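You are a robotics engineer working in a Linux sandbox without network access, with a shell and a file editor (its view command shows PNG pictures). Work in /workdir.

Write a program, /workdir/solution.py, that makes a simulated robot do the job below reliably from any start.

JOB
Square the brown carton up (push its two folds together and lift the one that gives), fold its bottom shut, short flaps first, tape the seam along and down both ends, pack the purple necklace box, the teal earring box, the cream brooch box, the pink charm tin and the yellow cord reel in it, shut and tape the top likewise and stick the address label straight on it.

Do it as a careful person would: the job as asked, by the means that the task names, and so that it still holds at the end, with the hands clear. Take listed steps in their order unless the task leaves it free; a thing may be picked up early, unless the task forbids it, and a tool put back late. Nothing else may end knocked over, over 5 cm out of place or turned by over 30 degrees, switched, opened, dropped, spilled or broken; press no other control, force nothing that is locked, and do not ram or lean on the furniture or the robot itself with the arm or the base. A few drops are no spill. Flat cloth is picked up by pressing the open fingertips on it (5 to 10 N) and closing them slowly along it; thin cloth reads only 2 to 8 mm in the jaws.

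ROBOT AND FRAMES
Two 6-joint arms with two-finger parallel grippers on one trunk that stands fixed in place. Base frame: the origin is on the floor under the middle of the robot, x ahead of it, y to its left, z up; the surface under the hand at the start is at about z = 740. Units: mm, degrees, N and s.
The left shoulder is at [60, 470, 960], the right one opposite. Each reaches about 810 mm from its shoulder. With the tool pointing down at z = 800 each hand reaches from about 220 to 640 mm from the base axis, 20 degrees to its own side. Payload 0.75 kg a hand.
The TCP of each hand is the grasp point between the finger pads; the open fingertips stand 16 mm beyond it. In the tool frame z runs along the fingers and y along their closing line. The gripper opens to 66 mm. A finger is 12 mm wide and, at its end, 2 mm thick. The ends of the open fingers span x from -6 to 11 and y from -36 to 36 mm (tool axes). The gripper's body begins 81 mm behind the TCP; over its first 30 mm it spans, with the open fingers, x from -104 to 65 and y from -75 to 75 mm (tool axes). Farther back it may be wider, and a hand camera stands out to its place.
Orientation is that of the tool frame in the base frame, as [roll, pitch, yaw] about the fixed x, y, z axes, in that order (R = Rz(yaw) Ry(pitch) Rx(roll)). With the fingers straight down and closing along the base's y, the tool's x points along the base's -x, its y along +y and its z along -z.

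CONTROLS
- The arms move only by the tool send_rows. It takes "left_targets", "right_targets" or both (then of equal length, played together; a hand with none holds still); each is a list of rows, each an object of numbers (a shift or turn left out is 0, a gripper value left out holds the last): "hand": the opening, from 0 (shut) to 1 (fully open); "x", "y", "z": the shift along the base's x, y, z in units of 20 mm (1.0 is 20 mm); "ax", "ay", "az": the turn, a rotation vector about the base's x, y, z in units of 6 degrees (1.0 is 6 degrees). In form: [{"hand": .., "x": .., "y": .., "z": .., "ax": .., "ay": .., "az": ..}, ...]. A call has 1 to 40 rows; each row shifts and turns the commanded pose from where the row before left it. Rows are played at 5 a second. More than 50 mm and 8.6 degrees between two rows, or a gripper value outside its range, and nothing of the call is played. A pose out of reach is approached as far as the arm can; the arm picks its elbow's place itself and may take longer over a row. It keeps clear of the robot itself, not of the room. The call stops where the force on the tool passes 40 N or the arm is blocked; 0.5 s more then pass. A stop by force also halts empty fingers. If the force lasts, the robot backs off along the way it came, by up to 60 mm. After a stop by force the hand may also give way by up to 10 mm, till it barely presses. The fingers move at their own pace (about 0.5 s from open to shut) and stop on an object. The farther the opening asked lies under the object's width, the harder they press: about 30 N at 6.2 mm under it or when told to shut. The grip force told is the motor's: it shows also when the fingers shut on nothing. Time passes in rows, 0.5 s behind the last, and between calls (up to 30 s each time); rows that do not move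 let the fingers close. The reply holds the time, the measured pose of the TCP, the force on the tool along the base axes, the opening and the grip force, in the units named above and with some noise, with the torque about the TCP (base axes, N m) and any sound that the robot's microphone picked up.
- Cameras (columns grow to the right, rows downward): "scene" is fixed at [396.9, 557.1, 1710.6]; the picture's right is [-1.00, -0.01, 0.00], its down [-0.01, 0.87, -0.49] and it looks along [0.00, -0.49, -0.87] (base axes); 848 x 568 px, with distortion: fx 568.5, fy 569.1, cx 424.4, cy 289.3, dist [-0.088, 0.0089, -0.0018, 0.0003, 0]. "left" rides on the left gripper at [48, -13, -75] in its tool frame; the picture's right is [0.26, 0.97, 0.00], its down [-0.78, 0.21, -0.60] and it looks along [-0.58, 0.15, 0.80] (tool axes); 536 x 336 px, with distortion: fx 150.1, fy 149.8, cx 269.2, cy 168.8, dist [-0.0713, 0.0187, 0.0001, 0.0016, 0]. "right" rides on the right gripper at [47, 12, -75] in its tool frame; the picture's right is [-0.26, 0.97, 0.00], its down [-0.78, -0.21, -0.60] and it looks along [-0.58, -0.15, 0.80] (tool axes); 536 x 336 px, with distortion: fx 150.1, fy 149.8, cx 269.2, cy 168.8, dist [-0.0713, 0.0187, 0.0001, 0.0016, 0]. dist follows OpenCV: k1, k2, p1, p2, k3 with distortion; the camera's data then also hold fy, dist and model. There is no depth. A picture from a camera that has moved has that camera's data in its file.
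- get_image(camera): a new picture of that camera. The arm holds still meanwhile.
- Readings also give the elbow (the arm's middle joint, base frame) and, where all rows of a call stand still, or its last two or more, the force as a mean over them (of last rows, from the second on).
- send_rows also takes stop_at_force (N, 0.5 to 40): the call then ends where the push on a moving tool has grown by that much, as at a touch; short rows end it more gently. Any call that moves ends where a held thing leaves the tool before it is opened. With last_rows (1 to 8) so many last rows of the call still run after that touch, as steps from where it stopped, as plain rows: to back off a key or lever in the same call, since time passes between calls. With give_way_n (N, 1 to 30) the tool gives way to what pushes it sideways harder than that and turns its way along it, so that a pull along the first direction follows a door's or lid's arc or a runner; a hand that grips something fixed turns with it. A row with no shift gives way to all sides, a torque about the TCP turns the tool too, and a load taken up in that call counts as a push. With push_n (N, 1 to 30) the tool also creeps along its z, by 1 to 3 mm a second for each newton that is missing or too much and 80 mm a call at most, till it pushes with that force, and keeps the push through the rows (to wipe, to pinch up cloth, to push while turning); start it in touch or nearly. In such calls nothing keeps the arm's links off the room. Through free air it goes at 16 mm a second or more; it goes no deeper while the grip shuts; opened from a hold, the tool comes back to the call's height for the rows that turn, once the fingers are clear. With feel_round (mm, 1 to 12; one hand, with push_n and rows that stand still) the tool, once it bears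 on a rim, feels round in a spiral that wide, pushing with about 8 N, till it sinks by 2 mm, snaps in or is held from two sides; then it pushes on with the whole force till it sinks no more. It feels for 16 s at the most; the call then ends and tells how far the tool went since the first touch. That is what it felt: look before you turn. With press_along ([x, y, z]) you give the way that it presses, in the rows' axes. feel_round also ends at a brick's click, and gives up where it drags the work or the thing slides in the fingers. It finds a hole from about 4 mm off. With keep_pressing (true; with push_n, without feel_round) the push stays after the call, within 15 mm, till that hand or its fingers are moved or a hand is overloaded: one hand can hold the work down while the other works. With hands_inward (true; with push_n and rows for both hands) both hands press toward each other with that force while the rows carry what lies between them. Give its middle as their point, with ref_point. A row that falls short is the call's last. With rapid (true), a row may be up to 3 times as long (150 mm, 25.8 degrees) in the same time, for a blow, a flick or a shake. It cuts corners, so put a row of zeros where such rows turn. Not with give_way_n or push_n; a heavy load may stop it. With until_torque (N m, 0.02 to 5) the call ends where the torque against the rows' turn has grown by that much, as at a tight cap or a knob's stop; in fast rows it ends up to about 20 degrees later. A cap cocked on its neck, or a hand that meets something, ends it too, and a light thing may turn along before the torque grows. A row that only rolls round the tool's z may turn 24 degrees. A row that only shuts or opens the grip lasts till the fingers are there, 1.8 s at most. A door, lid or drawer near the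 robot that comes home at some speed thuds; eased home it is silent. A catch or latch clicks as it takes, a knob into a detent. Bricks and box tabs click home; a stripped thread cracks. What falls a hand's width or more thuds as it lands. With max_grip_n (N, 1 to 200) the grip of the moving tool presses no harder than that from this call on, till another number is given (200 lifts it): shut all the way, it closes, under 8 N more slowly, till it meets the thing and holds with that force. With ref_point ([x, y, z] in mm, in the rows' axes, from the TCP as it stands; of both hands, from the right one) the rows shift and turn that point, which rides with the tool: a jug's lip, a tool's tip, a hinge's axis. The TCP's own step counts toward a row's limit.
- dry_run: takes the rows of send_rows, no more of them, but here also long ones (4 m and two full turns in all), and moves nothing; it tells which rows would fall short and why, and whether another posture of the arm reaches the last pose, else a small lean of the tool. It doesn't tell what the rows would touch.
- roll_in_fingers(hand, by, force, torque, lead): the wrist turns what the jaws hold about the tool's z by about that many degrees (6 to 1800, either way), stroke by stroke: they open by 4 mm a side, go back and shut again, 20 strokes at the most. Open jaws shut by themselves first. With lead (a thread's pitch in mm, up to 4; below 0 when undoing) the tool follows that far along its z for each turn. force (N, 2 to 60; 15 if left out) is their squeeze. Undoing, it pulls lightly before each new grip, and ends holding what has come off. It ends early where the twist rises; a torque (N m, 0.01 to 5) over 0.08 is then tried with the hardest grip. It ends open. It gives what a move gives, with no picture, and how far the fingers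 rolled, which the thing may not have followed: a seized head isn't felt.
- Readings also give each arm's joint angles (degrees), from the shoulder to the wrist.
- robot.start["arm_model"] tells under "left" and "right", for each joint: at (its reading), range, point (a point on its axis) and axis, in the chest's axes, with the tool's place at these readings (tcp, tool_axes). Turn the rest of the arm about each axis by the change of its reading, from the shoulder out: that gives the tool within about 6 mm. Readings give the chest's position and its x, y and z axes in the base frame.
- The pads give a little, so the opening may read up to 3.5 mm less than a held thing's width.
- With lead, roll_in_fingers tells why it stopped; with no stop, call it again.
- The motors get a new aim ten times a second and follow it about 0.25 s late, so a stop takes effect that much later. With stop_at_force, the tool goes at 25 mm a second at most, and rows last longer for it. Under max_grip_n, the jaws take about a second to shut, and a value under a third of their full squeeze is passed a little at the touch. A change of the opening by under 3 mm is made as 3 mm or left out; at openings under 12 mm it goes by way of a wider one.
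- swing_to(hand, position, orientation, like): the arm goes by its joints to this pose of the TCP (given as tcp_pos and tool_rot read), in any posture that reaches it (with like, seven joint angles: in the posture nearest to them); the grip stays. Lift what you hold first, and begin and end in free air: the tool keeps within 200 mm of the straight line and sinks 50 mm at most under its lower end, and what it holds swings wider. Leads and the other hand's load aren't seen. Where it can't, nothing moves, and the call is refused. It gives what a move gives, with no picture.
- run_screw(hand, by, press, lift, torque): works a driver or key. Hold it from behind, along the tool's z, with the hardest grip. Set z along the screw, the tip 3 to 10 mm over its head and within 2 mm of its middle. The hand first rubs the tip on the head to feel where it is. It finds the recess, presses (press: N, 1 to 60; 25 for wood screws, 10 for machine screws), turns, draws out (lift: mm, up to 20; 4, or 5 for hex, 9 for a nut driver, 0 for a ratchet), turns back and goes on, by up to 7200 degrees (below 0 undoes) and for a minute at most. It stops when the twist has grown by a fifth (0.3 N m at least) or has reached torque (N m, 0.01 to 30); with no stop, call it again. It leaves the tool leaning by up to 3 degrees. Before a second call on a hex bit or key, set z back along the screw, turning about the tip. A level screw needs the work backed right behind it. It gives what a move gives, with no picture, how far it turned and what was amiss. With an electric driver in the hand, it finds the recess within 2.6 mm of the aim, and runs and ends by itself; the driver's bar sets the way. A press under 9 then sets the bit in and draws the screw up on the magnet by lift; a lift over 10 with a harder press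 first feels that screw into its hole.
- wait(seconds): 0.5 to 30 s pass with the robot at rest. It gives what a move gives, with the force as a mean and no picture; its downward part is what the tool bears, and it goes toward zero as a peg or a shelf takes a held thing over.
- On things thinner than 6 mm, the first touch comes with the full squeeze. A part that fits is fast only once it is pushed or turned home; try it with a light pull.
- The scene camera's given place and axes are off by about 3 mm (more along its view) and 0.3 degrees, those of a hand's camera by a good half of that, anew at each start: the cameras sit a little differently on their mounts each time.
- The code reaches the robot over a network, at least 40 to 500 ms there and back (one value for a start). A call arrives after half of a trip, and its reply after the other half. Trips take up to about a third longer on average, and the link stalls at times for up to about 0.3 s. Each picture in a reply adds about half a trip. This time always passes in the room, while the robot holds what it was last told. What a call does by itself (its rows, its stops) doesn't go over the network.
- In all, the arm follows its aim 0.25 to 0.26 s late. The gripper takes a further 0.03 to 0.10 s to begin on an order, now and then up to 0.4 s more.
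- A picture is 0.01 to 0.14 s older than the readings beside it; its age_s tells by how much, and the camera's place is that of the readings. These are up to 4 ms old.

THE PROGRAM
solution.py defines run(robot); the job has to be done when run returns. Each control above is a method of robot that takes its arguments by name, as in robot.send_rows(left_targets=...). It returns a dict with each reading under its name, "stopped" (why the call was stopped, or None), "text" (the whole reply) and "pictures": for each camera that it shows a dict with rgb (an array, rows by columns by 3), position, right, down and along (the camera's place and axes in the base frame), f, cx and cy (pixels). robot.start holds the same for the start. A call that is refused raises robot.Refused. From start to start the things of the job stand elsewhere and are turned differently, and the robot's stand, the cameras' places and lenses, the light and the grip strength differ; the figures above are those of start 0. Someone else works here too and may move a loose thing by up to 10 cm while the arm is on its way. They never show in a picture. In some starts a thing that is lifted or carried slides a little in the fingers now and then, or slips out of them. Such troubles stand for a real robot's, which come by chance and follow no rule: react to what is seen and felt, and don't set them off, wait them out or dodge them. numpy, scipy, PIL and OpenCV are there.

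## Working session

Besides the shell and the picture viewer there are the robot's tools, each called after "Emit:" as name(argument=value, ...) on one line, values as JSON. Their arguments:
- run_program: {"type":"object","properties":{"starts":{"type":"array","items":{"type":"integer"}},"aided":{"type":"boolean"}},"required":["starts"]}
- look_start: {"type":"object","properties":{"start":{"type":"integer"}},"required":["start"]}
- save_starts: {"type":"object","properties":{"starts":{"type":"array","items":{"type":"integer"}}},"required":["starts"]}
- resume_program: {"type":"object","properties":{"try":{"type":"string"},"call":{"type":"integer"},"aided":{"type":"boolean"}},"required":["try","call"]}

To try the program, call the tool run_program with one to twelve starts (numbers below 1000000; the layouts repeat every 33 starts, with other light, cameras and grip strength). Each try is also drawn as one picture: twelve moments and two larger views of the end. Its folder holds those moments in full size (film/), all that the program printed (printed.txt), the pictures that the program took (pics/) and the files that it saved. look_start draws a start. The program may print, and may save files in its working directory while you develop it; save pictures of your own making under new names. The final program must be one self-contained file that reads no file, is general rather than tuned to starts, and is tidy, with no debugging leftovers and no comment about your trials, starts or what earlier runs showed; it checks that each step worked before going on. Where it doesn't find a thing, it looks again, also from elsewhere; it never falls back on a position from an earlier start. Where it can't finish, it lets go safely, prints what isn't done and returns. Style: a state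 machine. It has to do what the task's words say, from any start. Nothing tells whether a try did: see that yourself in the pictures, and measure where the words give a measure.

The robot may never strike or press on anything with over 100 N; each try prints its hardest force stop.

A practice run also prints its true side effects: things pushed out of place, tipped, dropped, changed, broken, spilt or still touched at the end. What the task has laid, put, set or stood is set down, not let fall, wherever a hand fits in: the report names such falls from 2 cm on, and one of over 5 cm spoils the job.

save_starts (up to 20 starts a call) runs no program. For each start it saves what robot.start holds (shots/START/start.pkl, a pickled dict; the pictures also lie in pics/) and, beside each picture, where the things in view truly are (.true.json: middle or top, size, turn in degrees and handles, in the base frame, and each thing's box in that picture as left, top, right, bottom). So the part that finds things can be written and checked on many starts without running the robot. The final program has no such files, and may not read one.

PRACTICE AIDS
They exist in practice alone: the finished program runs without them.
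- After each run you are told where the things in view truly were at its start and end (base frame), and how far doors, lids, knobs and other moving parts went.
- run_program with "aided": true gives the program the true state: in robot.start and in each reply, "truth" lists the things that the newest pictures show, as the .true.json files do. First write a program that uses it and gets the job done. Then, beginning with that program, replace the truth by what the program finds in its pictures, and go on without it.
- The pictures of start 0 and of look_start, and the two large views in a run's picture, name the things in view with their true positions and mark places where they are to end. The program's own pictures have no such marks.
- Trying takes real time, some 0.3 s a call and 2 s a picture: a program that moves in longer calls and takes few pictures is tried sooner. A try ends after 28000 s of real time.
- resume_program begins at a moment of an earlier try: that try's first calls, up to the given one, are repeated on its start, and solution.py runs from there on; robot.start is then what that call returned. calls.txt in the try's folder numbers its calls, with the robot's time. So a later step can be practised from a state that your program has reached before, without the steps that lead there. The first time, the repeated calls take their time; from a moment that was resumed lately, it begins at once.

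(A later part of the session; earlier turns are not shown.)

```bash
cd /workdir; cat src/arms.py; cat src/ways.py
```

```text
from bodies import *

# ---------------------------------------------------------------- arms

FRICTION = vec(0.15, 0.42, 0.05, 0.15, 0.22, 0.2)      # degrees by which a moving joint trails its aim
LOAD_FRICTION = vec(0, 0.09, 0.13, 0, 0, 0)            # and per N m of its load
SAG = vec(0, 0.16, 0.12, 0.45, 0.3, 0)                 # degrees per N m of gravity
GIVE = vec(0.355, 0.16, 0.12, 0.55, 0.3, 3.0)           # degrees per N m that the tool puts on its work


class Trouble(Exception):
    """A step did not work."""


def gravity(side, q):
    """Rough torque (N m) that the arm's own weight puts on each joint."""
    T, elbow, wrist = forward(side, q)
    axes = jacobian(side, q)[3:].T
    s = shoulder(side)
    masses = [((s + elbow) / 2, 0.8, 1), ((elbow + wrist) / 2, 0.9, 2), (wrist + T[:3, 2] * 90 - T[:3, 0] * 15, 0.9, 5)]
    return np.array([sum(axes[j] @ np.cross((c - p) / 1000, -9.81 * m * Z) for c, m, last in masses if j <= last)
                     for j, p in enumerate([s, s, elbow, wrist, wrist, wrist])])


class Arm:
    """One arm: turns true poses of the tool into commands, and its readings into true poses."""

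    def __init__(self, side, reply):
        self.side = side
        self.offsets, self.stand = np.zeros(6), np.eye(4)
        self.read(reply)
        self.opening = OPEN
        self.drift = np.zeros(6)
        self.push = np.zeros(3)
        self.command = forward(side, self.q - SAG * gravity(side, self.q))[0]
        self.aimed = self.q.copy()
        self.lost = False
        self.load, self.hold, self.weight = None, None, 0.0

    def read(self, reply):
        s = self.side
        self.raw = pose(reply[s + "_tcp_pos"], Rotation.from_euler("xyz", reply[s + "_tool_rot"], degrees=True).as_matrix())
        self.q = np.delete(np.array(reply[s + "_joint angles"], float), 2)
        self.force = np.array(reply.get(s + "_mean force", reply[s + "_force"]), float)
        self.torque = np.array(reply[s + "_torque"], float)
        self.jaws = reply[s + "_finger_gap"]
        self.squeeze = reply[s + "_gripper_force"]

    def true(self, q):
        return self.stand @ forward(self.side, q + self.offsets)[0]

    @property
    def at(self):
        """Where the tool truly is."""
        return self.true(self.q) @ inv(forward(self.side, self.q)[0]) @ self.raw

    @property
    def goal(self):
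        """Where the tool was last sent."""
        return self.true(self.aimed)

    def solve(self, T):
        """Joint readings that put the tool at a true pose; None if it is out of reach."""
        q = inverse(self.side, inv(self.stand) @ T)
        if q is None:
            return None
        q -= self.offsets
        return q if np.all(q > JOINT_LO + [1, 1, 12, 1, 1, 1]) and np.all(q < JOINT_HI - 1.5) else None

    def plan(self, run):
        """Commands for a run of joint readings and pushes, with friction and sag allowed for."""
        out, last, drift = [], self.aimed, self.drift
        for q, push in run:
            drift = np.clip(drift + (q - last) / 0.2, -1, 1)
            g = gravity(self.side, q)
            lead = drift * (FRICTION + LOAD_FRICTION * np.abs(g)) - SAG * g
            lead += GIVE * np.degrees((push + self.weight * Z) @ jacobian(self.side, q)[:3]) / 1000
            out.append((forward(self.side, q + lead)[0], q, drift, push))
            last = q
        return out

    def halted(self, way, reason):
        """A touch leaves the command on its way, as far as the tool got; other stops make it the measured pose."""
        if "measured one" in reason:
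            self.command = self.raw.copy()
        else:
            fine = [blend(A, B, s) for A, B in zip(way, way[1:]) for s in np.linspace(0, 1, 8)]
            lead = way[0][:3, 3] - forward(self.side, self.aimed)[0][:3, 3]
            ahead = unit(way[-1][:3, 3] - way[0][:3, 3] + 1e-9)
            here = shifted(self.raw, lead - ahead * (lead @ ahead))
            self.command = min(fine, key=lambda T: np.dot(gap(T, here), (1, 0.5)))
        self.aimed = self.q.copy()
        self.push = np.zeros(3)
        self.lost = True

    def resync(self):
        """In free air, what the tool is off its aim tells how far the robot's command has strayed."""
        aimed = forward(self.side, self.aimed)[0]
        self.command = pose(self.command[:3, 3] + self.raw[:3, 3] - aimed[:3, 3],
                            self.command[:3, :3] @ aimed[:3, :3].T @ self.raw[:3, :3])
        self.aimed = self.q.copy()
        self.lost = False


class Hands:
    """Moves one or both arms along true poses."""

    def __init__(self, robot):
        self.robot = robot
        self.reply = robot.start
        self.arm = {side: Arm(side, robot.start) for side in SIDE}
        self.heard = collections.Counter()

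    def call(self, name, **arguments):
        try:
            reply = getattr(self.robot, name)(**arguments)
        except self.robot.Refused as refusal:
            raise Trouble(str(refusal)) from refusal
        if "t" in reply:
            self.reply = reply
            for arm in self.arm.values():
                arm.read(reply)
            self.heard.update(re.findall(r"\w+", " ".join(re.findall(r"heard: (.*)", reply["text"]))))
        return reply

    def play(self, joints, jaws, in_step=False, **options):
        """Plays runs of joint readings, with the jaws set at once or in step with them. Gives the reason if the robot stopped."""
        plans = {s: self.arm[s].plan(run) for s, run in joints.items()}
        steps = {s: [] for s in plans}
        last = {s: self.arm[s].command for s in plans}
        for i in range(len(next(iter(plans.values())))):
            n = max(max(d / 48, a / 8.4) for d, a in (gap(last[s], plans[s][i][0]) for s in plans))
            n = max(1, math.ceil(n))
            for s in plans:
                steps[s] += [(blend(last[s], plans[s][i][0], (k + 1) / n),) + plans[s][i][1:] for k in range(n)]
                last[s] = plans[s][i][0]
        count = len(next(iter(steps.values())))
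        openings = {s: [None] * count for s in steps}
        for s, opening in jaws.items():
            openings[s] = np.linspace(self.arm[s].opening if in_step else opening, opening, count + 1)[1:]
            self.arm[s].opening = opening
        size = math.ceil(count / math.ceil(count / 40))
        for i in range(0, count, size):
            ways = {s: [self.arm[s].command] + [step[0] for step in steps[s][i:i + size]] for s in steps}
            rows = {s + "_targets": list(map(self.row, way, way[1:], openings[s][i:])) for s, way in ways.items()}
            reply = self.call("send_rows", **rows, **options)
            for s in steps:
                arm = self.arm[s]
                if reply["stopped"]:
                    arm.halted(ways[s], reply["stopped"])
                else:
                    arm.command, arm.aimed, arm.drift, arm.push = steps[s][i:i + size][-1]
            if reply["stopped"]:
                for arm in self.arm.values():
                    if "measured one" in reply["stopped"]:
                        arm.halted(None, reply["stopped"])
                return reply["stopped"]
        return None

    @staticmethod
    def row(A, B, opening):
        shift = (B[:3, 3] - A[:3, 3]) / 20
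        turn = to_rotvec(B[:3, :3] @ A[:3, :3].T) / 6
        row = dict(zip(("x", "y", "z", "ax", "ay", "az"), (round(float(v), 5) for v in (*shift, *turn))))
        if opening is not None:
            row["hand"] = float(np.clip(opening / OPEN, 0, 1))
        return row

    def move(self, left=None, right=None, step=25.0, turn=7.0, jaws=None, rest=1, push=None, least=1, **options):
        """Takes the tools straight through true poses, at so many mm and degrees a row."""
        jaws = jaws or {}
        ways = {s: w if isinstance(w, list) else [w] for s, w in (("left", left), ("right", right)) if w is not None}
        here = {s: self.arm[s].goal for s in SIDE if s in {*ways, *jaws, *(push or ())}}
        joints = {s: [self.arm[s].aimed] for s in here}
        for i in range(max([len(w) for w in ways.values()], default=0)):
            there = {s: ways[s][min(i, len(ways[s]) - 1)] if s in ways else here[s] for s in here}
            n = max(least, math.ceil(max(max(d / step, a / turn) for d, a in (gap(here[s], there[s]) for s in here)) - 1e-6))
            for s in here:
                for k in range(n):
                    T = blend(here[s], there[s], (k + 1) / n)
                    q = self.arm[s].solve(T)
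                    if q is None:
                        raise Trouble(f"the {s} hand cannot reach {np.round(T[:3, 3])}")
                    joints[s].append(q)
            here = there
        runs = {}
        for s, run in joints.items():
            before = self.arm[s].push
            after = np.asarray((push or {}).get(s, before), float)
            run = run[1:] or run * least
            run = [(q, before + (after - before) * (k + 1) / len(run)) for k, q in enumerate(run)]
            runs[s] = run + run[-1:] * rest
        if stopped := self.play(runs, jaws, **options):
            raise Trouble(stopped.partition(" (the")[0])

    def spread(self, routes, step):
        """Rows of joint readings, as many for each arm, that lead along routes."""
        runs = {s: [self.arm[s].aimed] for s in routes}
        for s, route in routes.items():
            for q in route:
                last = runs[s][-1]
                n = math.ceil(max(gap(forward(s, last)[0], forward(s, q)[0])[0], np.abs(q - last).max() * 5.5) / step)
                runs[s] += list(np.linspace(last, q, n + 1)[1:]) + [q]
        count = max(map(len, runs.values()))
        return {s: (run + run[-1:] * count)[1:count] for s, run in runs.items()}

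    def glide(self, runs, jaws):
        return self.play({s: [(q, np.zeros(3)) for q in run] for s, run in runs.items()}, jaws)

    def grip(self, left=None, right=None, rest=3, **options):
        jaws = {s: v for s, v in (("left", left), ("right", right)) if v is not None}
        self.move(jaws=jaws, rest=rest, **options)

    def free(self, left=None, right=None, within=2.5, **options):
        """A move through free air that ends on the pose."""
        ways = {s: w if isinstance(w, list) else [w] for s, w in (("left", left), ("right", right)) if w is not None}
        for attempt in range(3):
            self.move(**ways, **options)
            ways = {s: w[-1:] for s, w in ways.items() if gap(self.arm[s].at, w[-1])[0] > within or self.arm[s].lost}
            if not ways or attempt == 2:
                break
            for s in ways:
                self.arm[s].resync()
        for s, way in ways.items():
            if gap(self.arm[s].at, way[-1])[0] > 14:
                raise Trouble(f"the {s} hand stops {gap(self.arm[s].at, way[-1])[0]:.0f} mm short")

    def touch(self, way, most, left=None, right=None, **options):
        """From these poses the hands feel their way on, by so many mm at most. Tells whether all met something."""
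        starts = {s: T for s, T in (("left", left), ("right", right)) if T is not None}
        self.move(**starts, step=6, **options)
        trail = {s: (self.arm[s].goal[:3, 3] - self.arm[s].at[:3, 3]) @ way for s in starts}
        for depth in np.arange(3, most + 1, 3):
            self.move(**{s: shifted(starts[s], way * depth) for s in trail}, rest=1)
            trail = {s: min(before, behind) for s, before in trail.items()
                     if (behind := (self.arm[s].goal[:3, 3] - self.arm[s].at[:3, 3]) @ way) < min(before, 1.5) + 3.5}
            if not trail:
                return True
        return False
from room import *

# ---------------------------------------------------------------- ways of the hands

EDGE = vec(9, 0, 16)            # the edge of the fingertips that hooks under a fold
PINCH = vec(-34, 0, 0)          # where the label is held
SCOOP = 50.0                    # how far open the jaws come at the label
UPSIDE_DOWN, UPRIGHT = TABLE + HEIGHT / 2 + FLAP - 1, TABLE + HEIGHT / 2 + CARD / 2


def level(v):
    return unit(np.asarray(v) * [1, 1, 0])


def fingertips(p, R):
    return place(TIP, p, R)


def backed(T, by):
    return T @ pose(-Z * by)


def lying(crease, along, corner, roll):
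    """The open tube on the crease between its front and right walls, with the front wall raised by roll."""
    x = along * cosd(roll) + Z * sind(roll)
    R = np.column_stack([x, np.cross(np.cross(along, Z), x), np.cross(along, Z)])
    return Carton(pose(crease + R @ (vec(LENGTH - WIDTH * cosd(corner), WIDTH * sind(corner), 0) / 2), R), corner)


def even_roll(corner):
    """The roll at which both folds of a lying tube are level."""
    return math.degrees(math.atan2(WIDTH * sind(corner), LENGTH + WIDTH * cosd(corner)))


def folds(carton):
    half = vec(LENGTH + WIDTH * cosd(carton.corner), -WIDTH * sind(carton.corner), 0) / 2
    return {side: apply(carton.T, half * SIDE[side]) for side in SIDE}


def hooks(carton, leans, slack, heights=None):
    """Both hands with their fingertips under the folds of a lying tube."""
    along = np.cross(Z, level(carton.T[:3, 2]))
    out = {}
    for (side, p), lean in zip(folds(carton).items(), leans):
        way = along * SIDE[side]
        p = p + way * slack / 2
        p[2] = p[2] if heights is None else heights[side]
        out[side] = place(EDGE, p, aim(leaning(way, lean), x=-way))
    return out


def standing(place, seam, up):
    """The pose of the carton that stands on the table with one end up and its seam at this heading."""
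    return pose((*place[:2], UPRIGHT if up == TOP else UPSIDE_DOWN), rot(Z, seam) @ np.diag([1, up, up]))


def seam_frame(carton):
    """The middle of the standing carton's upper face, with x along the seam and away from the robot."""
    x = level(carton.T[:3, 0]) * (1 if carton.T[0, 0] > 0 else -1)
    return pose(carton.T[:3, 3] + Z * (HEIGHT + CARD) / 2, rot(Z, heading(x)))


def upper(carton):
    return TOP if carton.T[2, 2] > 0 else BOTTOM


def on_flap(carton, wall, angle, radius, R, out=3.0, aside=0.0):
    """Fingertips on the outer face of an upper flap that stands at this angle."""
    return fingertips(apply(carton.flap(upper(carton), wall, angle), (aside, out, radius)), R)


def tumble(carton, goal):
    """The carton on its way to a goal, a little above the table, and at last set down."""
    path = [carton.copy(blend(carton.T, goal, s)) for s in [*np.linspace(0, 1, 7), 1]]
    lows = [min(box.frame(300)[:, 2].min() for box in step.boxes()) for step in path]
    return [step.copy(shifted(step.T, Z * (TABLE + clear - low))) for step, low, clear in zip(path, lows, [12] * 7 + [-2])]


def clasp(carton, tilt, along):
    """Both hands with the ends of their fingers on the long walls. These hold only if they stand nearly square on them."""
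    out = {}
    for side, roll, lean in (("left", 0, 4), ("right", 10, tilt)):
        wall = carton.wall(carton.facing(Y * SIDE[side], LONG))
        R = aim(-level(wall[:3, 1]), x=-Z) @ rot(Z, roll) @ rot(Y, lean)
        out[side] = place((-4, 0, 16), apply(wall, Y * CARD / 2) + seam_frame(carton)[:3, :3] @ (along, 0, 15), R)
    return out


def withdrawn(poses, by):
    return {side: backed(T, by) for side, T in poses.items()}


def squeezing(poses, force):
    """Pushes of both hands toward each other."""
    way = unit(poses["right"][:3, 3] - poses["left"][:3, 3])
    return {side: way * SIDE[side] * force for side in SIDE}


def carried(poses, carton, path):
    """The poses of hands that hold the carton on its way."""
    return [{side: step.T @ inv(carton.T) @ T for side, T in poses.items()} for step in path]


def gun_pose(seam, along, height, slant):
    """The tape gun with its roller over the seam; at a slant of 180 it hangs straight down."""
    x = Z * cosd(slant) + X * sind(slant)
    return seam @ place(ROLLER, (along, 0, height), np.column_stack([x, np.cross(-Y, x), -Y]))


def together(poses):
    """Turns a list of poses for both hands into a list for each hand."""
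    return {side: [both[side] for both in poses] for side in poses[0]}


def ends(ways, index):
    return {side: way[index] for side, way in ways.items()}


def lifted(poses, by):
    return {side: shifted(T, Z * by) for side, T in poses.items()}


def best(choices, rate, enough=15.0):
    """The first choice that leaves enough room, or else the one that leaves most."""
    top, winner = -1e9, None
    for choice in choices:
        room = rate(choice)
        if room > top:
            top, winner = room, choice
        if room >= enough:
            break
    return winner, top


def pinch(slant, sign):
    """The fingertips on the free end of the flat label, in its frame; they come at it aslant."""
    return fingertips(PINCH - Y * 0.4 * slant, rot(Z, slant) @ aim(X, x=Y * sign))


def scooping(pitch, slant, sign, bend, out=0.0):
    """The open hand with its lower finger under the label's free end, which it has bent up so far."""
    end = vec(-19, 0, 0) - rot(Y, bend) @ X * 38
    return pose(end, rot(Y, pitch)) @ shifted(pinch(slant, sign), (51 + 6 * bend / pitch, 0, SCOOP / 2 - out))


def laying(angle):
    """The label's pinched end, seen at this angle from where its other end is to lie."""
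    return place(PINCH, vec(57, 0, 3) + rot(Y, angle) @ (PINCH - X * 57), rot(Y, 40))


def dab(along, up, toward, lean, sign):
    """The open fingertips over the label's middle line, in its frame."""
    way = rot(Z, toward) @ X
    return fingertips((along, 0, up), aim(leaning(way, lean), x=way * sign))


def gaze(side, p, lean, toward, roll):
    """A pose to look from, given for the left hand and mirrored for the right."""
    way = rot(Z, toward * SIDE[side]) @ X
    return pose(np.multiply(p, [1, SIDE[side], 1]), rot(np.cross(way, Z), lean) @ rot(Z, roll * SIDE[side]) @ aim(-Z, x=X))


def watching(side, target, distance=350.0):
    """A hand that looks down at a point from its own side."""
    return place(Z * distance, target, aim(vec(0.2, -0.87 * SIDE[side], -1), x=Z))
```

```bash
cd /workdir; cat solution.py; cat src/stub.txt; cat src/dev.py
```

```text
import sys; sys.path[:0]=['/workdir/src','/workdir/exp']
from vt import *
def run(robot):
    j=begin(robot); trace(j); Job.note=lambda *a: None
    j.step()
import sys; sys.path[:0]=['/workdir/src','/workdir/exp']
from dev import *
def run(robot):
    out=sys.stdout; sys.stdout=open('log.txt','w',buffering=1)
    j=begin(robot); drive(j)
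    sys.stdout=out; print(j.state, j.taped, len(j.packed), j.labelled)
"""Development helpers: resumable state, truth, printing."""
import pickle, os, time, json, sys, traceback
from job import *
from scipy.optimize import least_squares
np.set_printoptions(precision=1, suppress=True, linewidth=200, legacy='1.25')
NAMES = {'purple necklace box':'necklace box','teal earring box':'earring box','cream brooch box':'brooch box','pink charm tin':'charm tin','yellow cord reel':'cord reel','grey project board':'board','red tape gun':'gun','address label':'label'}
fm = lambda v, m='%.0f': ','.join(m % x for x in np.ravel(v))
def key(r):
    return '/workdir/states/%s_%s_%s.pkl' % (r['t'], '_'.join(map(str, r['left_tcp_pos'])), '_'.join(map(str, r['right_tcp_pos'])))
def nearest(r):
    want = np.array([r['t'], *r['left_tcp_pos'], *r['right_tcp_pos']]); c = []
    for f in os.listdir('/workdir/states'):
        d = np.abs(np.array(f[:-4].split('_'), float) - want)
        if d[0] < 0.35 and d[1:].max() < 1.2: c.append((round(d[0], 1) + (d[1:].max() > 0.55), -os.path.getmtime('/workdir/states/' + f), f))
    return '/workdir/states/' + min(c)[2]
def txt(a):
    if isinstance(a, dict): return '{' + ' '.join(f'{str(k)[:1]}:{txt(v)}' for k, v in a.items()) + '}'
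    if isinstance(a, np.ndarray): return fm(a, '%.1f')
    if isinstance(a, float): return '%.1f' % a
    return str(a)
class Bot(Mover):
    n = 0
    def __getstate__(s): return {k: v for k, v in s.__dict__.items() if k not in ('robot', 'reply')}
    def call(s, name, **kw):
        s.n += 1
        if not hasattr(s, 'heard'): s.heard = collections.Counter()
        r = super().call(name, **kw)
        for l in r['text'].split('\n'):
            if 'heard' in l and 'rip' not in l: print(f'    [{s.n}]', l)
        return r
    def play(s, *a, **kw):
        r = super().play(*a, **kw)
        if r: print(f'    [{s.n}] STOP', r[:400 if 'FULL' in os.environ else 90])
        return r
    def free(s, left=None, right=None, **kw):
        try: super().free(left, right, **kw)
        finally:
            for h, w in (('left', left), ('right', right)):
                if w is not None and gap(s.arm[h].at, w[-1] if isinstance(w, list) else w)[0] > 5: s.show('SHORT', h[0])
    def show(s, tag='', hands='lr'):
        out = f'  [{s.n}] {tag}'
        for h in SIDE:
            if h[0] not in hands: continue
            a = s.arm[h]; T = a.at; G = a.goal
            out += f' | {h[0].upper()} p={fm(T[:3,3])} e={fm(T[:3,3]-G[:3,3])} r={fm(to_rotvec(T[:3,:3]@G[:3,:3].T))} F={fm(a.force)} j={a.jaws:.0f}'
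        print(out)
def gun_true(t, prior):
    c = np.array(t['centre']); h = np.array(t['handles'][0]) - c
    def res(v):
        R = from_rotvec(v) @ prior[:3, :3]
        return np.r_[R @ vec(-93.2, -17, 0) - h, np.degrees(np.arccos(np.clip(R[2, 2], -1, 1))) - t['tilt'], wrap(heading(R[:, 0]) - t['yaw']) * np.hypot(*R[:2, 0]), v * 0.05]
    return pose(c, from_rotvec(least_squares(res, vec(.1, .1, .1)).x) @ prior[:3, :3])
def carton_true(truth, guess=None):
    if guess is None:
        t = truth['brown carton']; A = rot(Z, t['yaw'] + 180) @ X; guess = Carton(pose(t['centre'], np.column_stack([A, Z, np.cross(A, Z)])))
    c = guess.copy(); T0 = c.T; obs = []
    for k, t in truth.items():
        if not k.startswith('brown carton') or 'inside' in k: continue
        w = k.split()[2:]
        if not w: obs.append(('wall', 'front', t))
        elif w[1] == 'wall':
            obs.append(('wall', w[0], t)); c.corner = t['now'] if w[0] != 'back' else 180 - t['now']
        else:
            e = TOP if w[1] == 'top' else BOTTOM; c.flaps[e, w[0]] = t['now']; obs.append((e, w[0], t))
    if not obs: return c
    def res(v):
        c.T = pose(T0[:3, 3] + v[:3], from_rotvec(v[3:]) @ T0[:3, :3]); r = [v * 0.003]
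        for e, w, t in obs:
            if e == 'wall': r.append(c.wall(w)[:3, 3] - t['centre'])
            else:
                F = c.flap(e, w); r += [F[:3, 3] - t['pivot'], apply(F, Z * FLAP / 2) - t['centre'], 60 * np.cross(F[:3, 0], t['axis'])]
        return np.concatenate(r)
    s = least_squares(res, np.ones(6) * 0.01); r = res(s.x); c.err = np.abs(r[6:]).max()
    return c
def ctxt(c): return f'c={fm(c.T[:3,3])} x={fm(c.T[:3,0],"%.2f")} z={fm(c.T[:3,2],"%.2f")} th={c.corner:.1f} B={fm([c.flaps[BOTTOM,w] for w in WALLS])} T={fm([c.flaps[TOP,w] for w in WALLS])}'
def true_things(truth):
    out = {}
    for k, t in truth.items():
        if k not in NAMES: continue
        n = NAMES[k]; out[n] = Thing(n, pose(t['centre'], rot(Z, t['yaw'] + 90 * (n == 'label'))), SHAPES[n]); out[n].tilt = t.get('tilt', 0)
        if n == 'label': out['feeder'] = Thing('feeder', out[n].T, SHAPES['feeder'])
    return out
class DevEyes(Eyes):
    truth = {}; all = None; G = np.eye(4)
    def look(s, *cams):
        s.truth = {}; return super().look(*cams)
    def take(s, cam):
        r = s.hands.call('get_image', camera=cam); p = r['pictures'][cam]
        s.truth.update({t['name']: t for t in r.get('truth', [])}); s.all = dict(s.all or {}, **s.truth)
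        nm = f'{s.hands.n:04d}{cam[0]}_{s.job.state}'
        cv2.imwrite(nm + '.png', p['rgb'][..., ::-1])
        pickle.dump(dict(pic={k: v for k, v in p.items() if k != 'rgb'}, truth=r.get('truth'), arm=s.hands.arm, things=s.things, error=s.seats[cam], G=s.G, guesses=s.job.guesses), open(nm + '.pkl', 'wb'))
        return View(cam, p, s.arm, s.seats[cam])
    def survey(s, views):
        s.quiet = True; m = super().survey(views); s.quiet = False
        json.dump(s.all, open('layout.json', 'w')); pickle.dump(s.things, open('things.pkl', 'wb'))
        print('grip', [s.arm[h].squeeze for h in SIDE])
        if s.all and not m:
            th = true_things(s.all); th['carton'] = carton_true(s.all); N = [n for n in th if n not in ('feeder', 'board')]
            A = np.array([th[n].T[:3, 3] for n in N]); B = np.array([s.things[n].T[:3, 3] for n in N])
            x = least_squares(lambda x: (apply(pose((x[0], x[1], 0), rot(Z, x[2])), A) - B)[:, :2].ravel(), [0, 0, 0.1], loss='cauchy').x
            s.G = pose((x[0], x[1], 0), rot(Z, x[2])); print('G', fm(x, '%.1f'), 'errors', ' '.join(fm(d) for d in (B - apply(s.G, A))[:, :2]))
        return m
    quiet = False
    def note(s, kind, *a):
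        n = f'    [{s.hands.n}]'
        if kind == 'carton':
            c, share, reach = a
            if c is None: print(n, 'CARTON NOT SEEN'); return
            out = ''
            if 'brown carton' in s.truth or any(k.startswith('brown carton') for k in s.truth):
                t = carton_true(s.truth, c.copy(inv(s.G) @ c.T)); t.T = s.G @ t.T; d = gap(t.T, c.T); e = upper(t); f = [c.flaps[e, w] - t.flaps[e, w] for w in WALLS]
                if d[0] > 4 or d[1] > 2 or abs(t.corner - c.corner) > 3 or (s.job.state == 'check' and c.stands() and e not in s.job.taped and np.abs(f).max() > 6): out = f'ERR {fm(c.T[:3,3]-t.T[:3,3])} {d[1]:.0f} th {c.corner-t.corner:.0f} fl {fm(f)}'
            if out or s.job.state in ('check', 'recover') or gap(c.T, s.things['carton'].T)[0] > 6:
                print(n, f'c={fm(c.T[:3,3])} yaw={heading(c.T[:3,0] if abs(c.T[2,0])<0.7 else c.T[:3,2]):.0f} th={c.corner:.0f} fl={fm([c.flaps[upper(c),w] for w in WALLS])} off=%.0f/%.0f' % gap(c.T, s.things['carton'].T), f'{share:.2f}' + '+' * (reach > 0), out)
        elif kind == 'find':
            name, T, top = a; t = true_things(s.truth).get(name)
            if s.quiet:
                if top < 0.07: print(n, 'weak', name, '%.3f' % top)
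            elif T is None: print(n, 'no', name)
            else:
                d = T[:3, 3] - apply(s.G, t.T[:3, 3]) if t else 0 * Z; m = np.linalg.norm(T[:3, 3] - s.things[name].T[:3, 3])
                if np.linalg.norm(d) > 4 or m > 5 or top < 0.06: print(n, name, 'ERR', fm(d), 'moved %.0f' % m, '%.3f' % top)
        elif kind == 'held':
            name, T, share = a; out = ''; arm = s.arm['right' if name == 'gun' else 'left']
            if T is None: print(n, 'HELD NOT SEEN'); return
            if name == 'gun' and 'red tape gun' in s.truth: e = apply(T, ROLLER) - apply(s.G @ gun_true(s.truth['red tape gun'], T), ROLLER)
            elif name in true_things(s.truth): e = T[:3, 3] - apply(s.G, true_things(s.truth)[name].T[:3, 3])
            else: e = 0 * Z
            d = gap(T, arm.at @ arm.hold)
            if np.abs(e).max() > 5 or d[0] > 9 + 8 * (name == 'gun') or share < 0.22: print(n, 'held', name, 'moved %.0f/%.0f' % d, '%.2f' % share, 'ERR', fm(e))
        elif kind == 'label':
            S = inv(seam_frame(s.things['carton'])); L = S @ a[0]; t = s.truth.get('address label'); out = ''
            if t: out = f"true {fm(apply(S @ s.G, t['centre']))} yaw {wrap(t['yaw'] + heading((S @ s.G)[:3, 0]), 90):.0f} z {fm(t['foot_top_z'])}"
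            print(n, 'label', fm(L[:2, 3]), 'yaw %.1f' % wrap(heading(L[:3, 0]), 180), '%.2f' % a[1], out)
        else: print(n, kind, *(('%.2f' % x if isinstance(x, float) else txt(x)) for x in a))
def note(s, *a): print(f'    [{s.hands.n}]', *map(txt, a))
Job.note = note
def mark(job):
    """makes a moment that can be resumed"""
    if job.state in ('check', None): return
    job.hands.play({'left': [(job.arm['left'].aimed, job.arm['left'].push)]}, {}); job.eyes.truth = {}
    pickle.dump(job, open(key(job.hands.reply), 'wb'))
    print(f'[{job.hands.n}] t={job.hands.reply["t"]:.0f} {job.state}')
def begin(robot):
    if robot.start['t'] > 0:
        job = pickle.load(open(nearest(robot.start), 'rb')); job.hands.robot = robot; job.hands.reply = robot.start
        return job
    hands = Bot(robot)
    job = Job(hands, DevEyes(hands)); job.eyes.job = job
    return job
def drive(job, until=()):
    try:
        while job.state and job.state not in until:
            job.step(); mark(job)
    except Exception:
        print(traceback.format_exc()[-700:]); return False
    return True
CAMS = dict(left=([48, -13, -75], [[0.26, 0.97, 0], [-0.78, 0.21, -0.6], [-0.58, 0.15, 0.8]]), right=([47, 12, -75], [[-0.26, 0.97, 0], [-0.78, -0.21, -0.6], [-0.58, -0.15, 0.8]]))
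def camera_pose(h, p, target, up=Z, low=22):
    """tool pose with the camera at p, the target `low` degrees above the picture's middle"""
    u, _, vt = np.linalg.svd(np.column_stack(CAMS[h][1])); C = u @ vt @ rot(X, low)
    a = unit(target - p); d = unit(-up + a * (up @ a)); W = np.column_stack([np.cross(d, a), d, a])
    return place(CAMS[h][0], p, W @ C.T)
def trace(job, cams=('scene',), what='carton'):
    """prints the truth after every move"""
    hands = job.hands; play = Bot.play
    def traced(s, *a, **k):
        r = play(s, *a, **k); e = job.eyes; e.truth = {}
        for cam in cams: e.take(cam)
        if what == 'carton' and any(k.startswith('brown') for k in e.truth):
            trace.c = carton_true(e.truth, getattr(trace, 'c', job.carton)); c = trace.c.copy(e.G @ trace.c.T)
            print('   ', s.n, f'c={fm(c.T[:3,3])} roll={np.degrees(np.arcsin(c.T[2,0])):.0f} tip={np.degrees(np.arcsin(c.T[2,2])):.0f} th={c.corner:.0f} low={min(b.frame(300)[:,2].min() for b in c.boxes()):.0f}', 'tips', *(fm(apply(inv(c.T), apply(s.arm[h].at, EDGE + Y * y)) - apply(inv(c.T), folds(c)[h])) for h in SIDE for y in (33, -33)), 'F', *(fm(s.arm[h].force[1:]) for h in SIDE))
        elif what in e.truth: t = e.truth[what]; print('   ', s.n, t['centre'], t.get('yaw'), t.get('tilt'), t.get('foot_top_z')); s.show()
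        return r
    Bot.play = traced
```

```bash
cd /workdir; cut -c1-220 runs/105_start13/log.txt | head -70; cat exp/lg.sh
```

```text
#!/bin/bash
# lg.sh run : the troubles of each start
for d in /workdir/runs/$1_start*; do echo "== $(basename $d) $(tail -1 $d/log.txt | cut -c1-60)"; grep -n "ERR\|STOP\|SHORT\|NOT SEEN\|^[a-z_]*: \|Trace\|Error\|no \|chose [0-9]* -" $d/log.txt | sed 's/^[0-9]*: *//' | cut -c1-${2:-140} | head -${3:-14}; donecut: runs/105_start13/log.txt: No such file or directory
```

```bash
cd /workdir; cut -c1-220 runs/105_start13/printed.txt | head -50; grep -h "pinched" runs/104_*/log.txt | cut -c1-200
```

```text
    69 c=383,-61,746 roll=-0 tip=-0 th=2 low=740 tips 10,42,-35 11,43,31 -9,38,35 -10,38,-31 F 8,5 -0,5
    75 c=383,-61,746 roll=0 tip=0 th=2 low=740 tips 11,10,-34 11,10,32 -11,5,33 -12,6,-33 F 7,6 -2,5
    77 c=383,-61,746 roll=0 tip=0 th=2 low=740 tips 9,15,-33 8,14,33 -9,10,36 -9,10,-30 F 0,-9 2,-7
    79 c=383,-61,746 roll=0 tip=0 th=2 low=740 tips 7,7,-31 7,7,35 -9,0,36 -9,-0,-30 F 2,5 -0,6
    81 c=383,-61,746 roll=0 tip=0 th=2 low=740 tips 7,3,-31 8,4,35 -9,-3,36 -9,-3,-30 F 3,6 -3,4
    83 c=383,-61,746 roll=0 tip=0 th=2 low=740 tips 8,3,-31 8,3,35 -9,-4,36 -9,-4,-30 F 6,10 -6,12
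    85 c=383,-61,746 roll=0 tip=0 th=2 low=740 tips 8,3,-30 8,3,36 -9,-4,37 -8,-4,-29 F 9,14 -10,22
    87 c=383,-61,746 roll=0 tip=0 th=2 low=740 tips 6,4,-28 6,5,38 -8,0,36 -8,-0,-30 F 2,-7 2,-9
    89 c=383,-61,746 roll=0 tip=0 th=2 low=740 tips 6,4,-28 6,5,38 -5,-0,36 -5,-1,-30 F 2,-6 -5,5
    91 c=383,-61,746 roll=0 tip=0 th=2 low=740 tips 6,5,-28 5,5,38 -2,-2,35 -2,-2,-31 F 3,-7 -5,6
    93 c=384,-56,746 roll=0 tip=0 th=2 low=740 tips 1,5,-28 0,5,38 -2,-2,36 -2,-2,-30 F 2,-7 -5,5
    95 c=384,-53,746 roll=0 tip=-0 th=2 low=740 tips -2,4,-29 -3,5,37 -2,-2,36 -2,-2,-30 F 2,-7 -5,5
    97 c=386,-53,746 roll=0 tip=-0 th=2 low=740 tips -3,5,-29 -4,6,37 -2,-2,32 -2,-2,-34 F 8,-3 -13,6
    99 c=388,-53,748 roll=-0 tip=-0 th=2 low=740 tips -2,5,-29 -6,7,37 -1,1,24 -1,-0,-42 F 5,-3 -8,-11
    101 c=385,-52,750 roll=-1 tip=-0 th=2 low=741 tips -3,4,-29 -7,6,37 -1,1,22 -1,0,-44 F 8,-3 -11,-8
    103 c=383,-52,753 roll=0 tip=-0 th=7 low=740 tips -2,4,-29 -7,7,37 -1,1,22 -1,-0,-44 F 15,0 -13,-10
    105 c=380,-50,760 roll=3 tip=-1 th=10 low=739 tips -2,5,-29 -7,7,36 -2,2,26 -1,-0,-40 F 19,-11 -15,-9
    107 c=381,-44,746 roll=0 tip=0 th=2 low=740 tips -29,41,-33 -33,42,33 2,39,26 4,38,-39 F 2,-9 -0,-9
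square: a hand has slipped off its fold
    [87] pinched {l:744.6 r:744.2} {l:349.4,218.2,744.6 r:403.4,-147.0,760.5} [21, 23]
    [86] pinched {l:746.5 r:744.8} {l:407.3,126.2,748.2 r:348.9,-236.4,762.9} [23, 20]
    [124] pinched {l:746.3 r:744.9} {l:404.9,162.1,747.3 r:344.2,-199.4,765.8} [23, 15]
    [87] pinched {l:745.1 r:744.0} {l:423.8,221.1,745.9 r:358.4,-141.5,760.0} [24, 16]
    [87] pinched {l:745.5 r:744.2} {l:387.6,203.3,745.7 r:392.9,-163.7,759.7} [20, 19]
    [87] pinched {l:744.0 r:745.9} {l:443.2,151.7,743.9 r:382.2,-212.2,760.9} [21, 20]
    [88] pinched {l:746.2 r:743.9} {l:427.7,186.1,746.7 r:369.3,-175.3,761.3} [25, 17]
    [99] pinched {l:745.7 r:746.2} {l:401.1,217.3,746.0 r:344.4,-143.9,763.3} [22, 14]
    [88] pinched {l:744.9 r:744.3} {l:370.4,149.6,745.6 r:374.1,-219.4,760.6} [20, 20]
    [87] pinched {l:747.1 r:745.6} {l:400.6,183.6,747.1 r:346.3,-180.3,763.3} [20, 16]
    [104] pinched {l:746.3 r:743.4} {l:442.5,159.2,746.5 r:384.3,-204.8,759.4} [24, 18]
    [70] pinched {l:744.6 r:745.8} {l:438.7,192.9,745.0 r:319.4,-155.4,761.4} [27, 14]
    [120] pinched {l:745.3 r:745.9} {l:445.6,159.7,745.5 r:384.0,-204.3,762.9} [25, 19]
```

```bash
cd /workdir; sed -n 1,173p src/bodies.py; cat exp/ed.py
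```

```text
from geom import *

# ---------------------------------------------------------------- shapes

TABLE = 740.0
CARD, LENGTH, WIDTH, HEIGHT, FLAP = 3.5, 220.0, 150.0, 101.0, 76.5
WALLS = ("front", "left", "back", "right")
SHORT, LONG = ("left", "right"), ("front", "back")
BOTTOM, TOP = -1, 1
OPEN = 66.0
TIP = vec(0, 0, 16)


@functools.lru_cache(None)
def unit_edges(counts, drum):
    """For a box of half size one: points on its edges, the way each edge runs, and the normals of the faces that meet there."""
    marks = [(2 * np.arange(count) + 1) / max(count, 1) - 1 for count in counts]
    if drum:
        rows = [(out + Z * z, np.cross(Z, out), out, Z * z) for a in np.linspace(0, 360, 3 * counts[0], endpoint=False)
                for out in [rot(Z, a) @ X] for z in (1, -1)]
        rows += [(rot(Z, a) @ X + Z * z, Z, rot(Z, a - 4) @ X, rot(Z, a + 4) @ X) for a in range(0, 360, 8) for z in marks[2]]
    else:
        rows = [(way * s + u * a + v * b, way, u * a, v * b) for k in range(3) for way, u, v in [np.roll(np.eye(3), -k, 0)]
                for s in marks[k] for a in (1, -1) for b in (1, -1)]
    return np.array(rows).reshape(-1, 4, 3)


class Box:
    """A block, or a drum round its z axis: its middle and axes, and its size."""

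    def __init__(self, T, size, name="", drum=False):
        self.T, self.half, self.name, self.drum = T, np.asarray(size, float) / 2, name, drum

    def moved(self, T, name=None):
        return Box(T @ self.T, 2 * self.half, self.name if name is None else name, self.drum)

    def distance(self, P):
        local = (P - self.T[:3, 3]) @ self.T[:3, :3]
        if self.drum:
            d = np.stack([np.hypot(local[..., 0], local[..., 1]), np.abs(local[..., 2])], -1) - self.half[1:]
        else:
            d = np.abs(local) - self.half
        return np.sqrt((np.maximum(d, 0) ** 2).sum(-1)) + np.minimum(d.max(-1), 0)

    def frame(self, step=12.0):
        """Points along its edges."""
        if self.drum:
            a = np.linspace(0, 2 * np.pi, math.ceil(2 * np.pi * self.half[0] / step), endpoint=False)
            P = np.vstack([np.column_stack([np.cos(a), np.sin(a), np.full(len(a), z)]) for z in (-1, 0, 1)]) * self.half
        else:
            axes = [np.linspace(-h, h, math.ceil(2 * h / step) + 1) for h in self.half]
            P = np.stack(np.meshgrid(*axes), -1).reshape(-1, 3)
            P = P[(np.abs(P) > self.half - 1e-6).sum(1) >= 2]
        return apply(self.T, P)

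    def hides(self, eye, P, shrink=0.3):
        """Which points lie behind it or in it, as seen from somewhere."""
        half = np.maximum(self.half - shrink, 0.01)
        origin = (eye - self.T[:3, 3]) @ self.T[:3, :3]
        ways = (P - eye) @ self.T[:3, :3] + 1e-9
        enter, leave = np.sort([(-half - origin) / ways, (half - origin) / ways], axis=0)
        if self.drum:
            square = (ways[:, :2] ** 2).sum(1)
            middle = -(ways[:, :2] @ origin[:2]) / square
            chord = np.sqrt(np.maximum(middle ** 2 - (origin[:2] @ origin[:2] - half[0] ** 2) / square, 0))
            enter[:, 0], leave[:, 0] = middle - chord, middle + chord
        return np.maximum(enter.max(1), 0) < np.minimum(leave.min(1), 1)


def block(x, y, z, T=np.eye(4), name="", drum=False):
    """A box between limits along the axes of a frame."""
    limits = np.array([x, y, z], float)
    return Box(T @ pose(limits.mean(1)), limits[:, 1] - limits[:, 0], name, drum)


def beam(a, b, width):
    return Box(pose((a + b) / 2, aim(b - a, x=vec(0.1, 0.2, 1))), (width, width, np.linalg.norm(b - a)), drum=True)


class Thing:
    """A rigid thing: its pose, and its parts in its own frame."""

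    def __init__(self, name, T, parts=None):
        self.name, self.T, self.parts = name, T, parts or SHAPES[name]

    def boxes(self, T=None):
        return [part.moved(self.T if T is None else T, self.name) for part in self.parts]


ROLLER, ROLLER_RADIUS = vec(141.5, -50, 0), 11.5
SHAPES = {
    "necklace box": [Box(np.eye(4), (125, 50, 28))],
    "earring box": [Box(np.eye(4), (52, 46, 32))],
    "brooch box": [Box(np.eye(4), (56, 50, 30))],
    "charm tin": [Box(np.eye(4), (48, 48, 35), drum=True)],
    "cord reel": [Box(np.eye(4), (46, 46, 36), drum=True)],
    "board": [Box(np.eye(4), (190, 300, 11))],
    "gun": [block((-152, -23), (-27.5, -6.5), (-14, 14)), block((-17, 90), (-44.5, 62.5), (-24, 24), drum=True),
            block((129.8, 153.2), (-62.2, -38.8), (-27, 26), drum=True), block((-1.5, 74.5), (-29, 47), (24, 24.6), drum=True),
            block((85, 140), (-52, -22), (-29, 25)), block((-30, 90), (-45, 20), (-29, -25))],
    "feeder": [block((-33, 85), (-60, 60), (-75, -1))],
    "label": [Box(np.eye(4), (114, 76, 0.2))],
    "easel": [block((0, 297), (-210, 210), (-4, 0), pose(R=rot(Y, -62))), block((20, 200), (-205, 205), (0, 30))],
}
GOODS = tuple(SHAPES)[:5]


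class Carton:
    """The carton: x runs along it to the left wall, y to the back wall and z to its top."""

    name = "carton"

    def __init__(self, T, corner=2.0, flaps=None):
        self.T, self.corner = T, corner
        self.flaps = dict(flaps or {(end, wall): 0.0 for end in (BOTTOM, TOP) for wall in WALLS})

    def copy(self, T=None, corner=None):
        return Carton(self.T if T is None else T, self.corner if corner is None else corner, self.flaps)

    def stands(self):
        return abs(self.T[2, 2]) > 0.7

    def settled(self):
        """The same carton, resting on the table."""
        out = self.copy()
        if not self.stands():
            down = self.wall(self.facing(-Z))[:3, 1]
            out.T = pose(self.T[:3, 3], from_rotvec(np.degrees(np.cross(down, -Z))) @ self.T[:3, :3])
        out.T = shifted(out.T, Z * (TABLE - min(box.T[2, 3] - np.abs(box.T[2, :3]) @ box.half for box in out.boxes())))
        return out

    @staticmethod
    def span(wall):
        return (LENGTH, HEIGHT) if wall in LONG else (WIDTH, HEIGHT - 2 * CARD)

    def wall(self, wall):
        """The middle of a wall: y points out of the carton and z to its top."""
        across = vec(-cosd(self.corner), sind(self.corner), 0)
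        sign = 1 if wall in ("left", "back") else -1
        out, middle = (Y, across * WIDTH / 2) if wall in LONG else (np.cross(across, Z), X * LENGTH / 2)
        return self.T @ pose(sign * (middle + out * CARD / 2), aim(Z, y=sign * out))

    def facing(self, way, among=WALLS):
        """The wall whose outside looks most nearly that way."""
        return max(among, key=lambda wall: self.wall(wall)[:3, 1] @ way)

    def flap(self, end, wall, angle=None):
        """The middle of a flap's crease: y points out of its outer face and z to its free edge."""
        angle = self.flaps[end, wall] if angle is None else angle
        return self.wall(wall) @ pose(end * Z * self.span(wall)[1] / 2, aim(end * Z, y=Y) @ rot(X, angle))

    def boxes(self):
        out = [Box(self.wall(w), (self.span(w)[0], CARD, self.span(w)[1]), f"carton {w} wall") for w in WALLS]
        return out + [Box(self.flap(e, w) @ pose(Z * FLAP / 2), (self.span(w)[0] - 2 * CARD, CARD, FLAP),
                          f"carton {w} {'top' if e == TOP else 'bottom'} flap") for e, w in self.flaps]


FINGER_SLICES = [[z] + [np.interp(z, (-72, -36, 16), size) for size in ((-27, -27, -4), (23, 23, 9), (5, 3, 0), (26, 24, 2))]
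                 for z in (16, 10, 3, -4, -12, -22, -36, -48, -60, -72)]
FINGER = np.array([[x, y, z] for z, x0, x1, y0, y1 in FINGER_SLICES for x in (x0, x1) for y in (y0, y1)])
PALM = [block((-35, 25), (-75, 75), (-108, -72)), block((40, 60), (-23, 23), (-88, -65)),
        block((-40, 28), (-32, 32), (-165, -108)), block((-25, 25), (-35, 35), (-222, -165)),
        block((-21, 21), (-22, 22), (-33, 0), pose((-82.5, 0, -102), rot(Y, 25))), block((-75, -35), (-22, 22), (-140, -105))]
PALM_POINTS = np.vstack([box.frame(16) for box in PALM])


def fingers(opening):
    return np.vstack([(FINGER + [0, opening / 2, 0]) * [1, s, 1] for s in (1, -1)])


def finger_boxes(opening):
    return [block((x0, x1), sorted((s * opening / 2, s * (opening / 2 + thick))), z)
            for s in (1, -1) for x0, x1, thick, z in ((-27, 23, 25, (-72, -20)), (-17, 17, 14, (-20, 0)), (-9, 12, 7, (0, 16)))]
def sub(f,a,b,n=1):
    f='/workdir/src/'+f; s=open(f).read(); assert s.count(a)==n,(f,a,s.count(a)); open(f,'w').write(s.replace(a,b))
def between(f,a,b,new):
    """replaces from the start of a up to (not including) b"""
    f='/workdir/src/'+f; s=open(f).read(); assert s.count(a)==1,(f,a,s.count(a)); i=s.index(a); k=s.index(b,i+1) if b else len(s); open(f,'w').write(s[:i]+new+s[k:])
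```

```bash
cd /workdir; cat src/room.py
```

```text
from arms import *

# ---------------------------------------------------------------- room

FURNITURE = [block((235, 1000), (-700, 540), (600, TABLE), name="table"),
             block((-500, 180), (-600, 600), (600, 833), name="platform"),
             block((0, 1000), (-1000, -700), (600, 1800), name="wall"),
             block((800, 1000), (-700, 540), (600, 850), name="odds and ends")]
LEVER = vec(8, 7, 6, 2.5, 3.5, 1.5)        # about how many mm of the hand's way one degree of each joint makes
ROAMING = np.array([[-110, -70, 25, -165, 10, -168], [110, 68, 165, 165, 118, 168]], float)
REACH = 590.0


def other(side):
    return "left" if side == "right" else "right"


def body(arm, q=None, loaded=True):
    """An arm with what it holds, as boxes."""
    q = arm.aimed if q is None else q
    _, elbow, wrist = forward(arm.side, q + arm.offsets)
    parts = PALM + finger_boxes(arm.opening) + [part.moved(arm.hold) for part in (arm.load.parts if arm.load and loaded else ())]
    T = arm.true(q)
    return [part.moved(T, "hand") for part in parts] + [beam(shoulder(arm.side), elbow, 100), beam(elbow, wrist, 70)]


def off_line(P, a, b):
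    """How far points (rows, points, 3) lie from one line piece for each row."""
    a, d = a[:, None], (b - a)[:, None]
    s = np.clip(((P - a) * d).sum(-1) / (d * d).sum(-1), 0, 1)
    return np.linalg.norm(P - a - s[..., None] * d, axis=-1).min(1)


class Room:
    """What stands where, and how the arms get past it."""

    def __init__(self, arms):
        self.arm = arms
        self.things = {}

    def boxes(self, but=()):
        held = [arm.load for arm in self.arm.values()]
        out = FURNITURE + [box for thing in self.things.values() if not any(thing is load for load in held) for box in thing.boxes()]
        return [box for box in out if not any(word in box.name for word in but)]

    def clearance(self, side, Q, boxes, opening=None, most=60.0):
        """For rows of joint readings, how near the arm comes to some boxes, and the hand to its own arm."""
        arm = self.arm[side]
        T, elbow, wrist = forward(side, np.atleast_2d(Q) + arm.offsets)
        local = [fingers(arm.opening if opening is None else opening), PALM_POINTS]
        local = np.vstack(local + [apply(arm.hold, part.frame()) for part in (arm.load.parts if arm.load else ())])
        P = apply(arm.stand, local @ T[:, :3, :3].transpose(0, 2, 1) + T[:, None, :3, 3])
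        middle = P.mean(1)
        radius = np.linalg.norm(local - local.mean(0), axis=1).max()
        limbs = np.concatenate([np.linspace(elbow, wrist, 9, axis=1), np.linspace(shoulder(side), elbow, 7, axis=1)[:, 3:]], 1)
        outer = P[:, local[:, 2] > -150]
        base = np.tile(shoulder(side), (len(T), 1))
        out = np.minimum.reduce([np.full(len(T), most), 2 * (off_line(outer, elbow, wrist) - 25),
                                 off_line(outer, base, elbow) - 50, off_line(P, base, base - Z * 120) - 75])
        for box in boxes:
            near = box.distance(middle) < radius + out
            if near.any():
                out[near] = np.minimum(out[near], box.distance(P[near]).min(1))
            out = np.minimum(out, box.distance(limbs).min(1) - 40)
        return out

    def ease(self, side, Q):
        """How far, in about mm, joint readings are from the ends of the arm's range."""
        Q = np.atleast_2d(Q)
        reach = np.linalg.norm(forward(side, Q + self.arm[side].offsets)[2] - shoulder(side), axis=1)
        return min((REACH - reach.max()) / 2, (JOINT_HI - 3 - Q).min(), (Q - JOINT_LO - 3).min(), Q[:, 4].min() - 8)

    def rate(self, ways, but=(), opening=None, boxes=None):
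        """The least room that one or both hands have along lists of poses; very low if they cannot follow them."""
        runs = {side: [self.arm[side].solve(T) for T in way] for side, way in ways.items()}
        if any(q is None for run in runs.values() for q in run):
            return -1000.0
        runs = {side: np.array(run) for side, run in runs.items()}
        if any(np.abs(np.diff(run, axis=0)).max(initial=0) > 150 for run in runs.values()):
            return -500.0
        boxes = self.boxes(but) if boxes is None else boxes
        least = min(min(self.ease(side, run), self.clearance(side, run, boxes, opening).min()) for side, run in runs.items())
        if len(runs) == 2:
            for left, right in zip(runs["left"], runs["right"]):
                least = min(least, self.clearance("left", left, body(self.arm["right"], right), opening)[0] / 2)
        return least

    def ways_out(self, side, q):
        """Joint readings a little way back, up and to the arm's own side."""
        arm = self.arm[side]
        T = arm.true(q)
        ways = (-T[:3, 2], Z, unit(Z - T[:3, 2] + 1e-6), unit(Z + Y * SIDE[side]), Y * SIDE[side])
        out = [arm.solve(shifted(T, way * by)) for way in ways for by in (40, 90)]
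        return [far for far in out if far is not None and np.abs(far - q).max() < 60]

    def route(self, side, goal, boxes):
        """Joint readings that lead to a goal past some boxes, as wide of them as can be."""
        for margin, attempts in ((22, 150), (15, 400), (8, 800)):
            if path := self.search(side, goal, boxes, float(margin), attempts):
                return path
        raise Trouble(f"the {side} arm finds no clear way")

    def search(self, side, goal, boxes, margin, attempts):
        start = self.arm[side].aimed
        ends = np.array([start, goal])
        room = self.clearance(side, ends, boxes) - 2

        def clear(a, b):
            Q = np.linspace(a, b, 2 + int(np.linalg.norm((b - a) * LEVER) / 16))
            need = np.minimum(margin, (room + 0.12 * np.linalg.norm((Q[:, None] - ends) * LEVER, axis=2)).min(1))
            return all(np.all(self.clearance(side, Q[k::4], boxes, most=margin) >= need[k::4]) for k in (1, 3, 0, 2) if k < len(Q))

        if clear(start, goal):
            return [goal]
        rng = np.random.default_rng(1)
        trees = [[[q]] + [[q, out] for out in self.ways_out(side, q) if clear(q, out)] for q in ends]
        for attempt in range(attempts):
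            grown, met = trees[attempt % 2], trees[1 - attempt % 2]
            spread = 100 + min(2 * attempt, 300)
            middle = start + rng.random() * (goal - start) if rng.random() < 0.6 else grown[rng.integers(len(grown))][-1]
            aimed = middle + rng.normal(size=6) * spread / LEVER / 1.5 - vec(0, 8, 0, 0, 0, 0)
            aimed = np.clip(aimed, *ROAMING)
            branch = min(grown, key=lambda path: np.linalg.norm((path[-1] - aimed) * LEVER))
            q = branch[-1] + (aimed - branch[-1]) * min(1, rng.choice((220, 120, 50)) / (np.linalg.norm((aimed - branch[-1]) * LEVER) + 1e-6))
            if self.ease(side, q) < 0 or not clear(branch[-1], q):
                continue
            grown.append(branch + [q])
            link = min(met, key=lambda path: np.linalg.norm((path[-1] - q) * LEVER))
            if clear(q, link[-1]):
                path = grown[-1] + link[::-1]
                return self.shorten(path[::-1] if attempt % 2 else path, clear)[1:]
        return None

    @staticmethod
    def shorten(path, clear):
        out, i = path[:1], 0
        while i < len(path) - 1:
            i = next(k for k in range(len(path) - 1, i, -1) if k == i + 1 or clear(path[i], path[k]))
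            out.append(path[i])
        for share in (0.5, 0.5, 0.3):
            for k in range(1, len(out) - 1):
                q = out[k] + share * ((out[k - 1] + out[k + 1]) / 2 - out[k])
                if clear(out[k - 1], q) and clear(q, out[k + 1]):
                    out[k] = q
        return out

    def ground(self, box):
        """The height of what a box would stand on there; None if it would lie over the board's rim."""
        board = self.things["board"].boxes()[0]
        inside = (np.abs(apply(inv(board.T), box.frame())[:, :2]) < board.half[:2] - 5).all(1)
        return TABLE + 2 * board.half[2] if inside.all() else None if inside.any() else TABLE

    def space(self, boxes, but=()):
        """How near some boxes come to the loose things in the room."""
        P = np.vstack([box.frame() for box in boxes])
        return min(box.distance(P).min() for box in self.boxes(("table",) + tuple(but)))


class Mover(Hands):
    """Hands that know the room."""

    def __init__(self, robot):
        super().__init__(robot)
        self.room = Room(self.arm)

    def travel(self, left=None, right=None, jaws=None, but=(), step=45.0):
        """Takes one or both hands through free air to a pose."""
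        goals = {side: self.arm[side].solve(T) for side, T in (("left", left), ("right", right)) if T is not None}
        if any(q is None for q in goals.values()):
            raise Trouble("a hand cannot reach its place")
        for side, opening in (jaws or {}).items():
            self.arm[side].opening = opening
        room, boxes = self.room, self.room.boxes(but)
        for attempt in range(3):
            order = sorted(goals, key=lambda s: -room.clearance(s, goals[s], body(self.arm[other(s)]))[0])
            routes, at = {}, {side: arm.aimed for side, arm in self.arm.items()}
            for side in order:
                routes[side] = room.route(side, goals[side], boxes + body(self.arm[other(side)], at[other(side)]))
                at[side] = goals[side]
            runs = self.spread(routes, step)
            together = len(runs) == 2 and all(room.clearance("left", a, body(self.arm["right"], b))[0] > 45
                                              for a, b in zip(runs["left"], runs["right"]))
            batches = [runs] if together else [self.spread({side: routes[side]}, step) for side in order]
            if not any(self.glide(batch, {s: o for s, o in (jaws or {}).items() if s in batch}) for batch in batches):
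                break
        else:
            raise Trouble("an arm is stopped on its way")
        for side in goals:
            if self.arm[side].lost or gap(self.arm[side].at, self.arm[side].goal)[0] > 12:
                T = self.arm[side].goal
                self.arm[side].resync()
                self.free(**{side: T})
```

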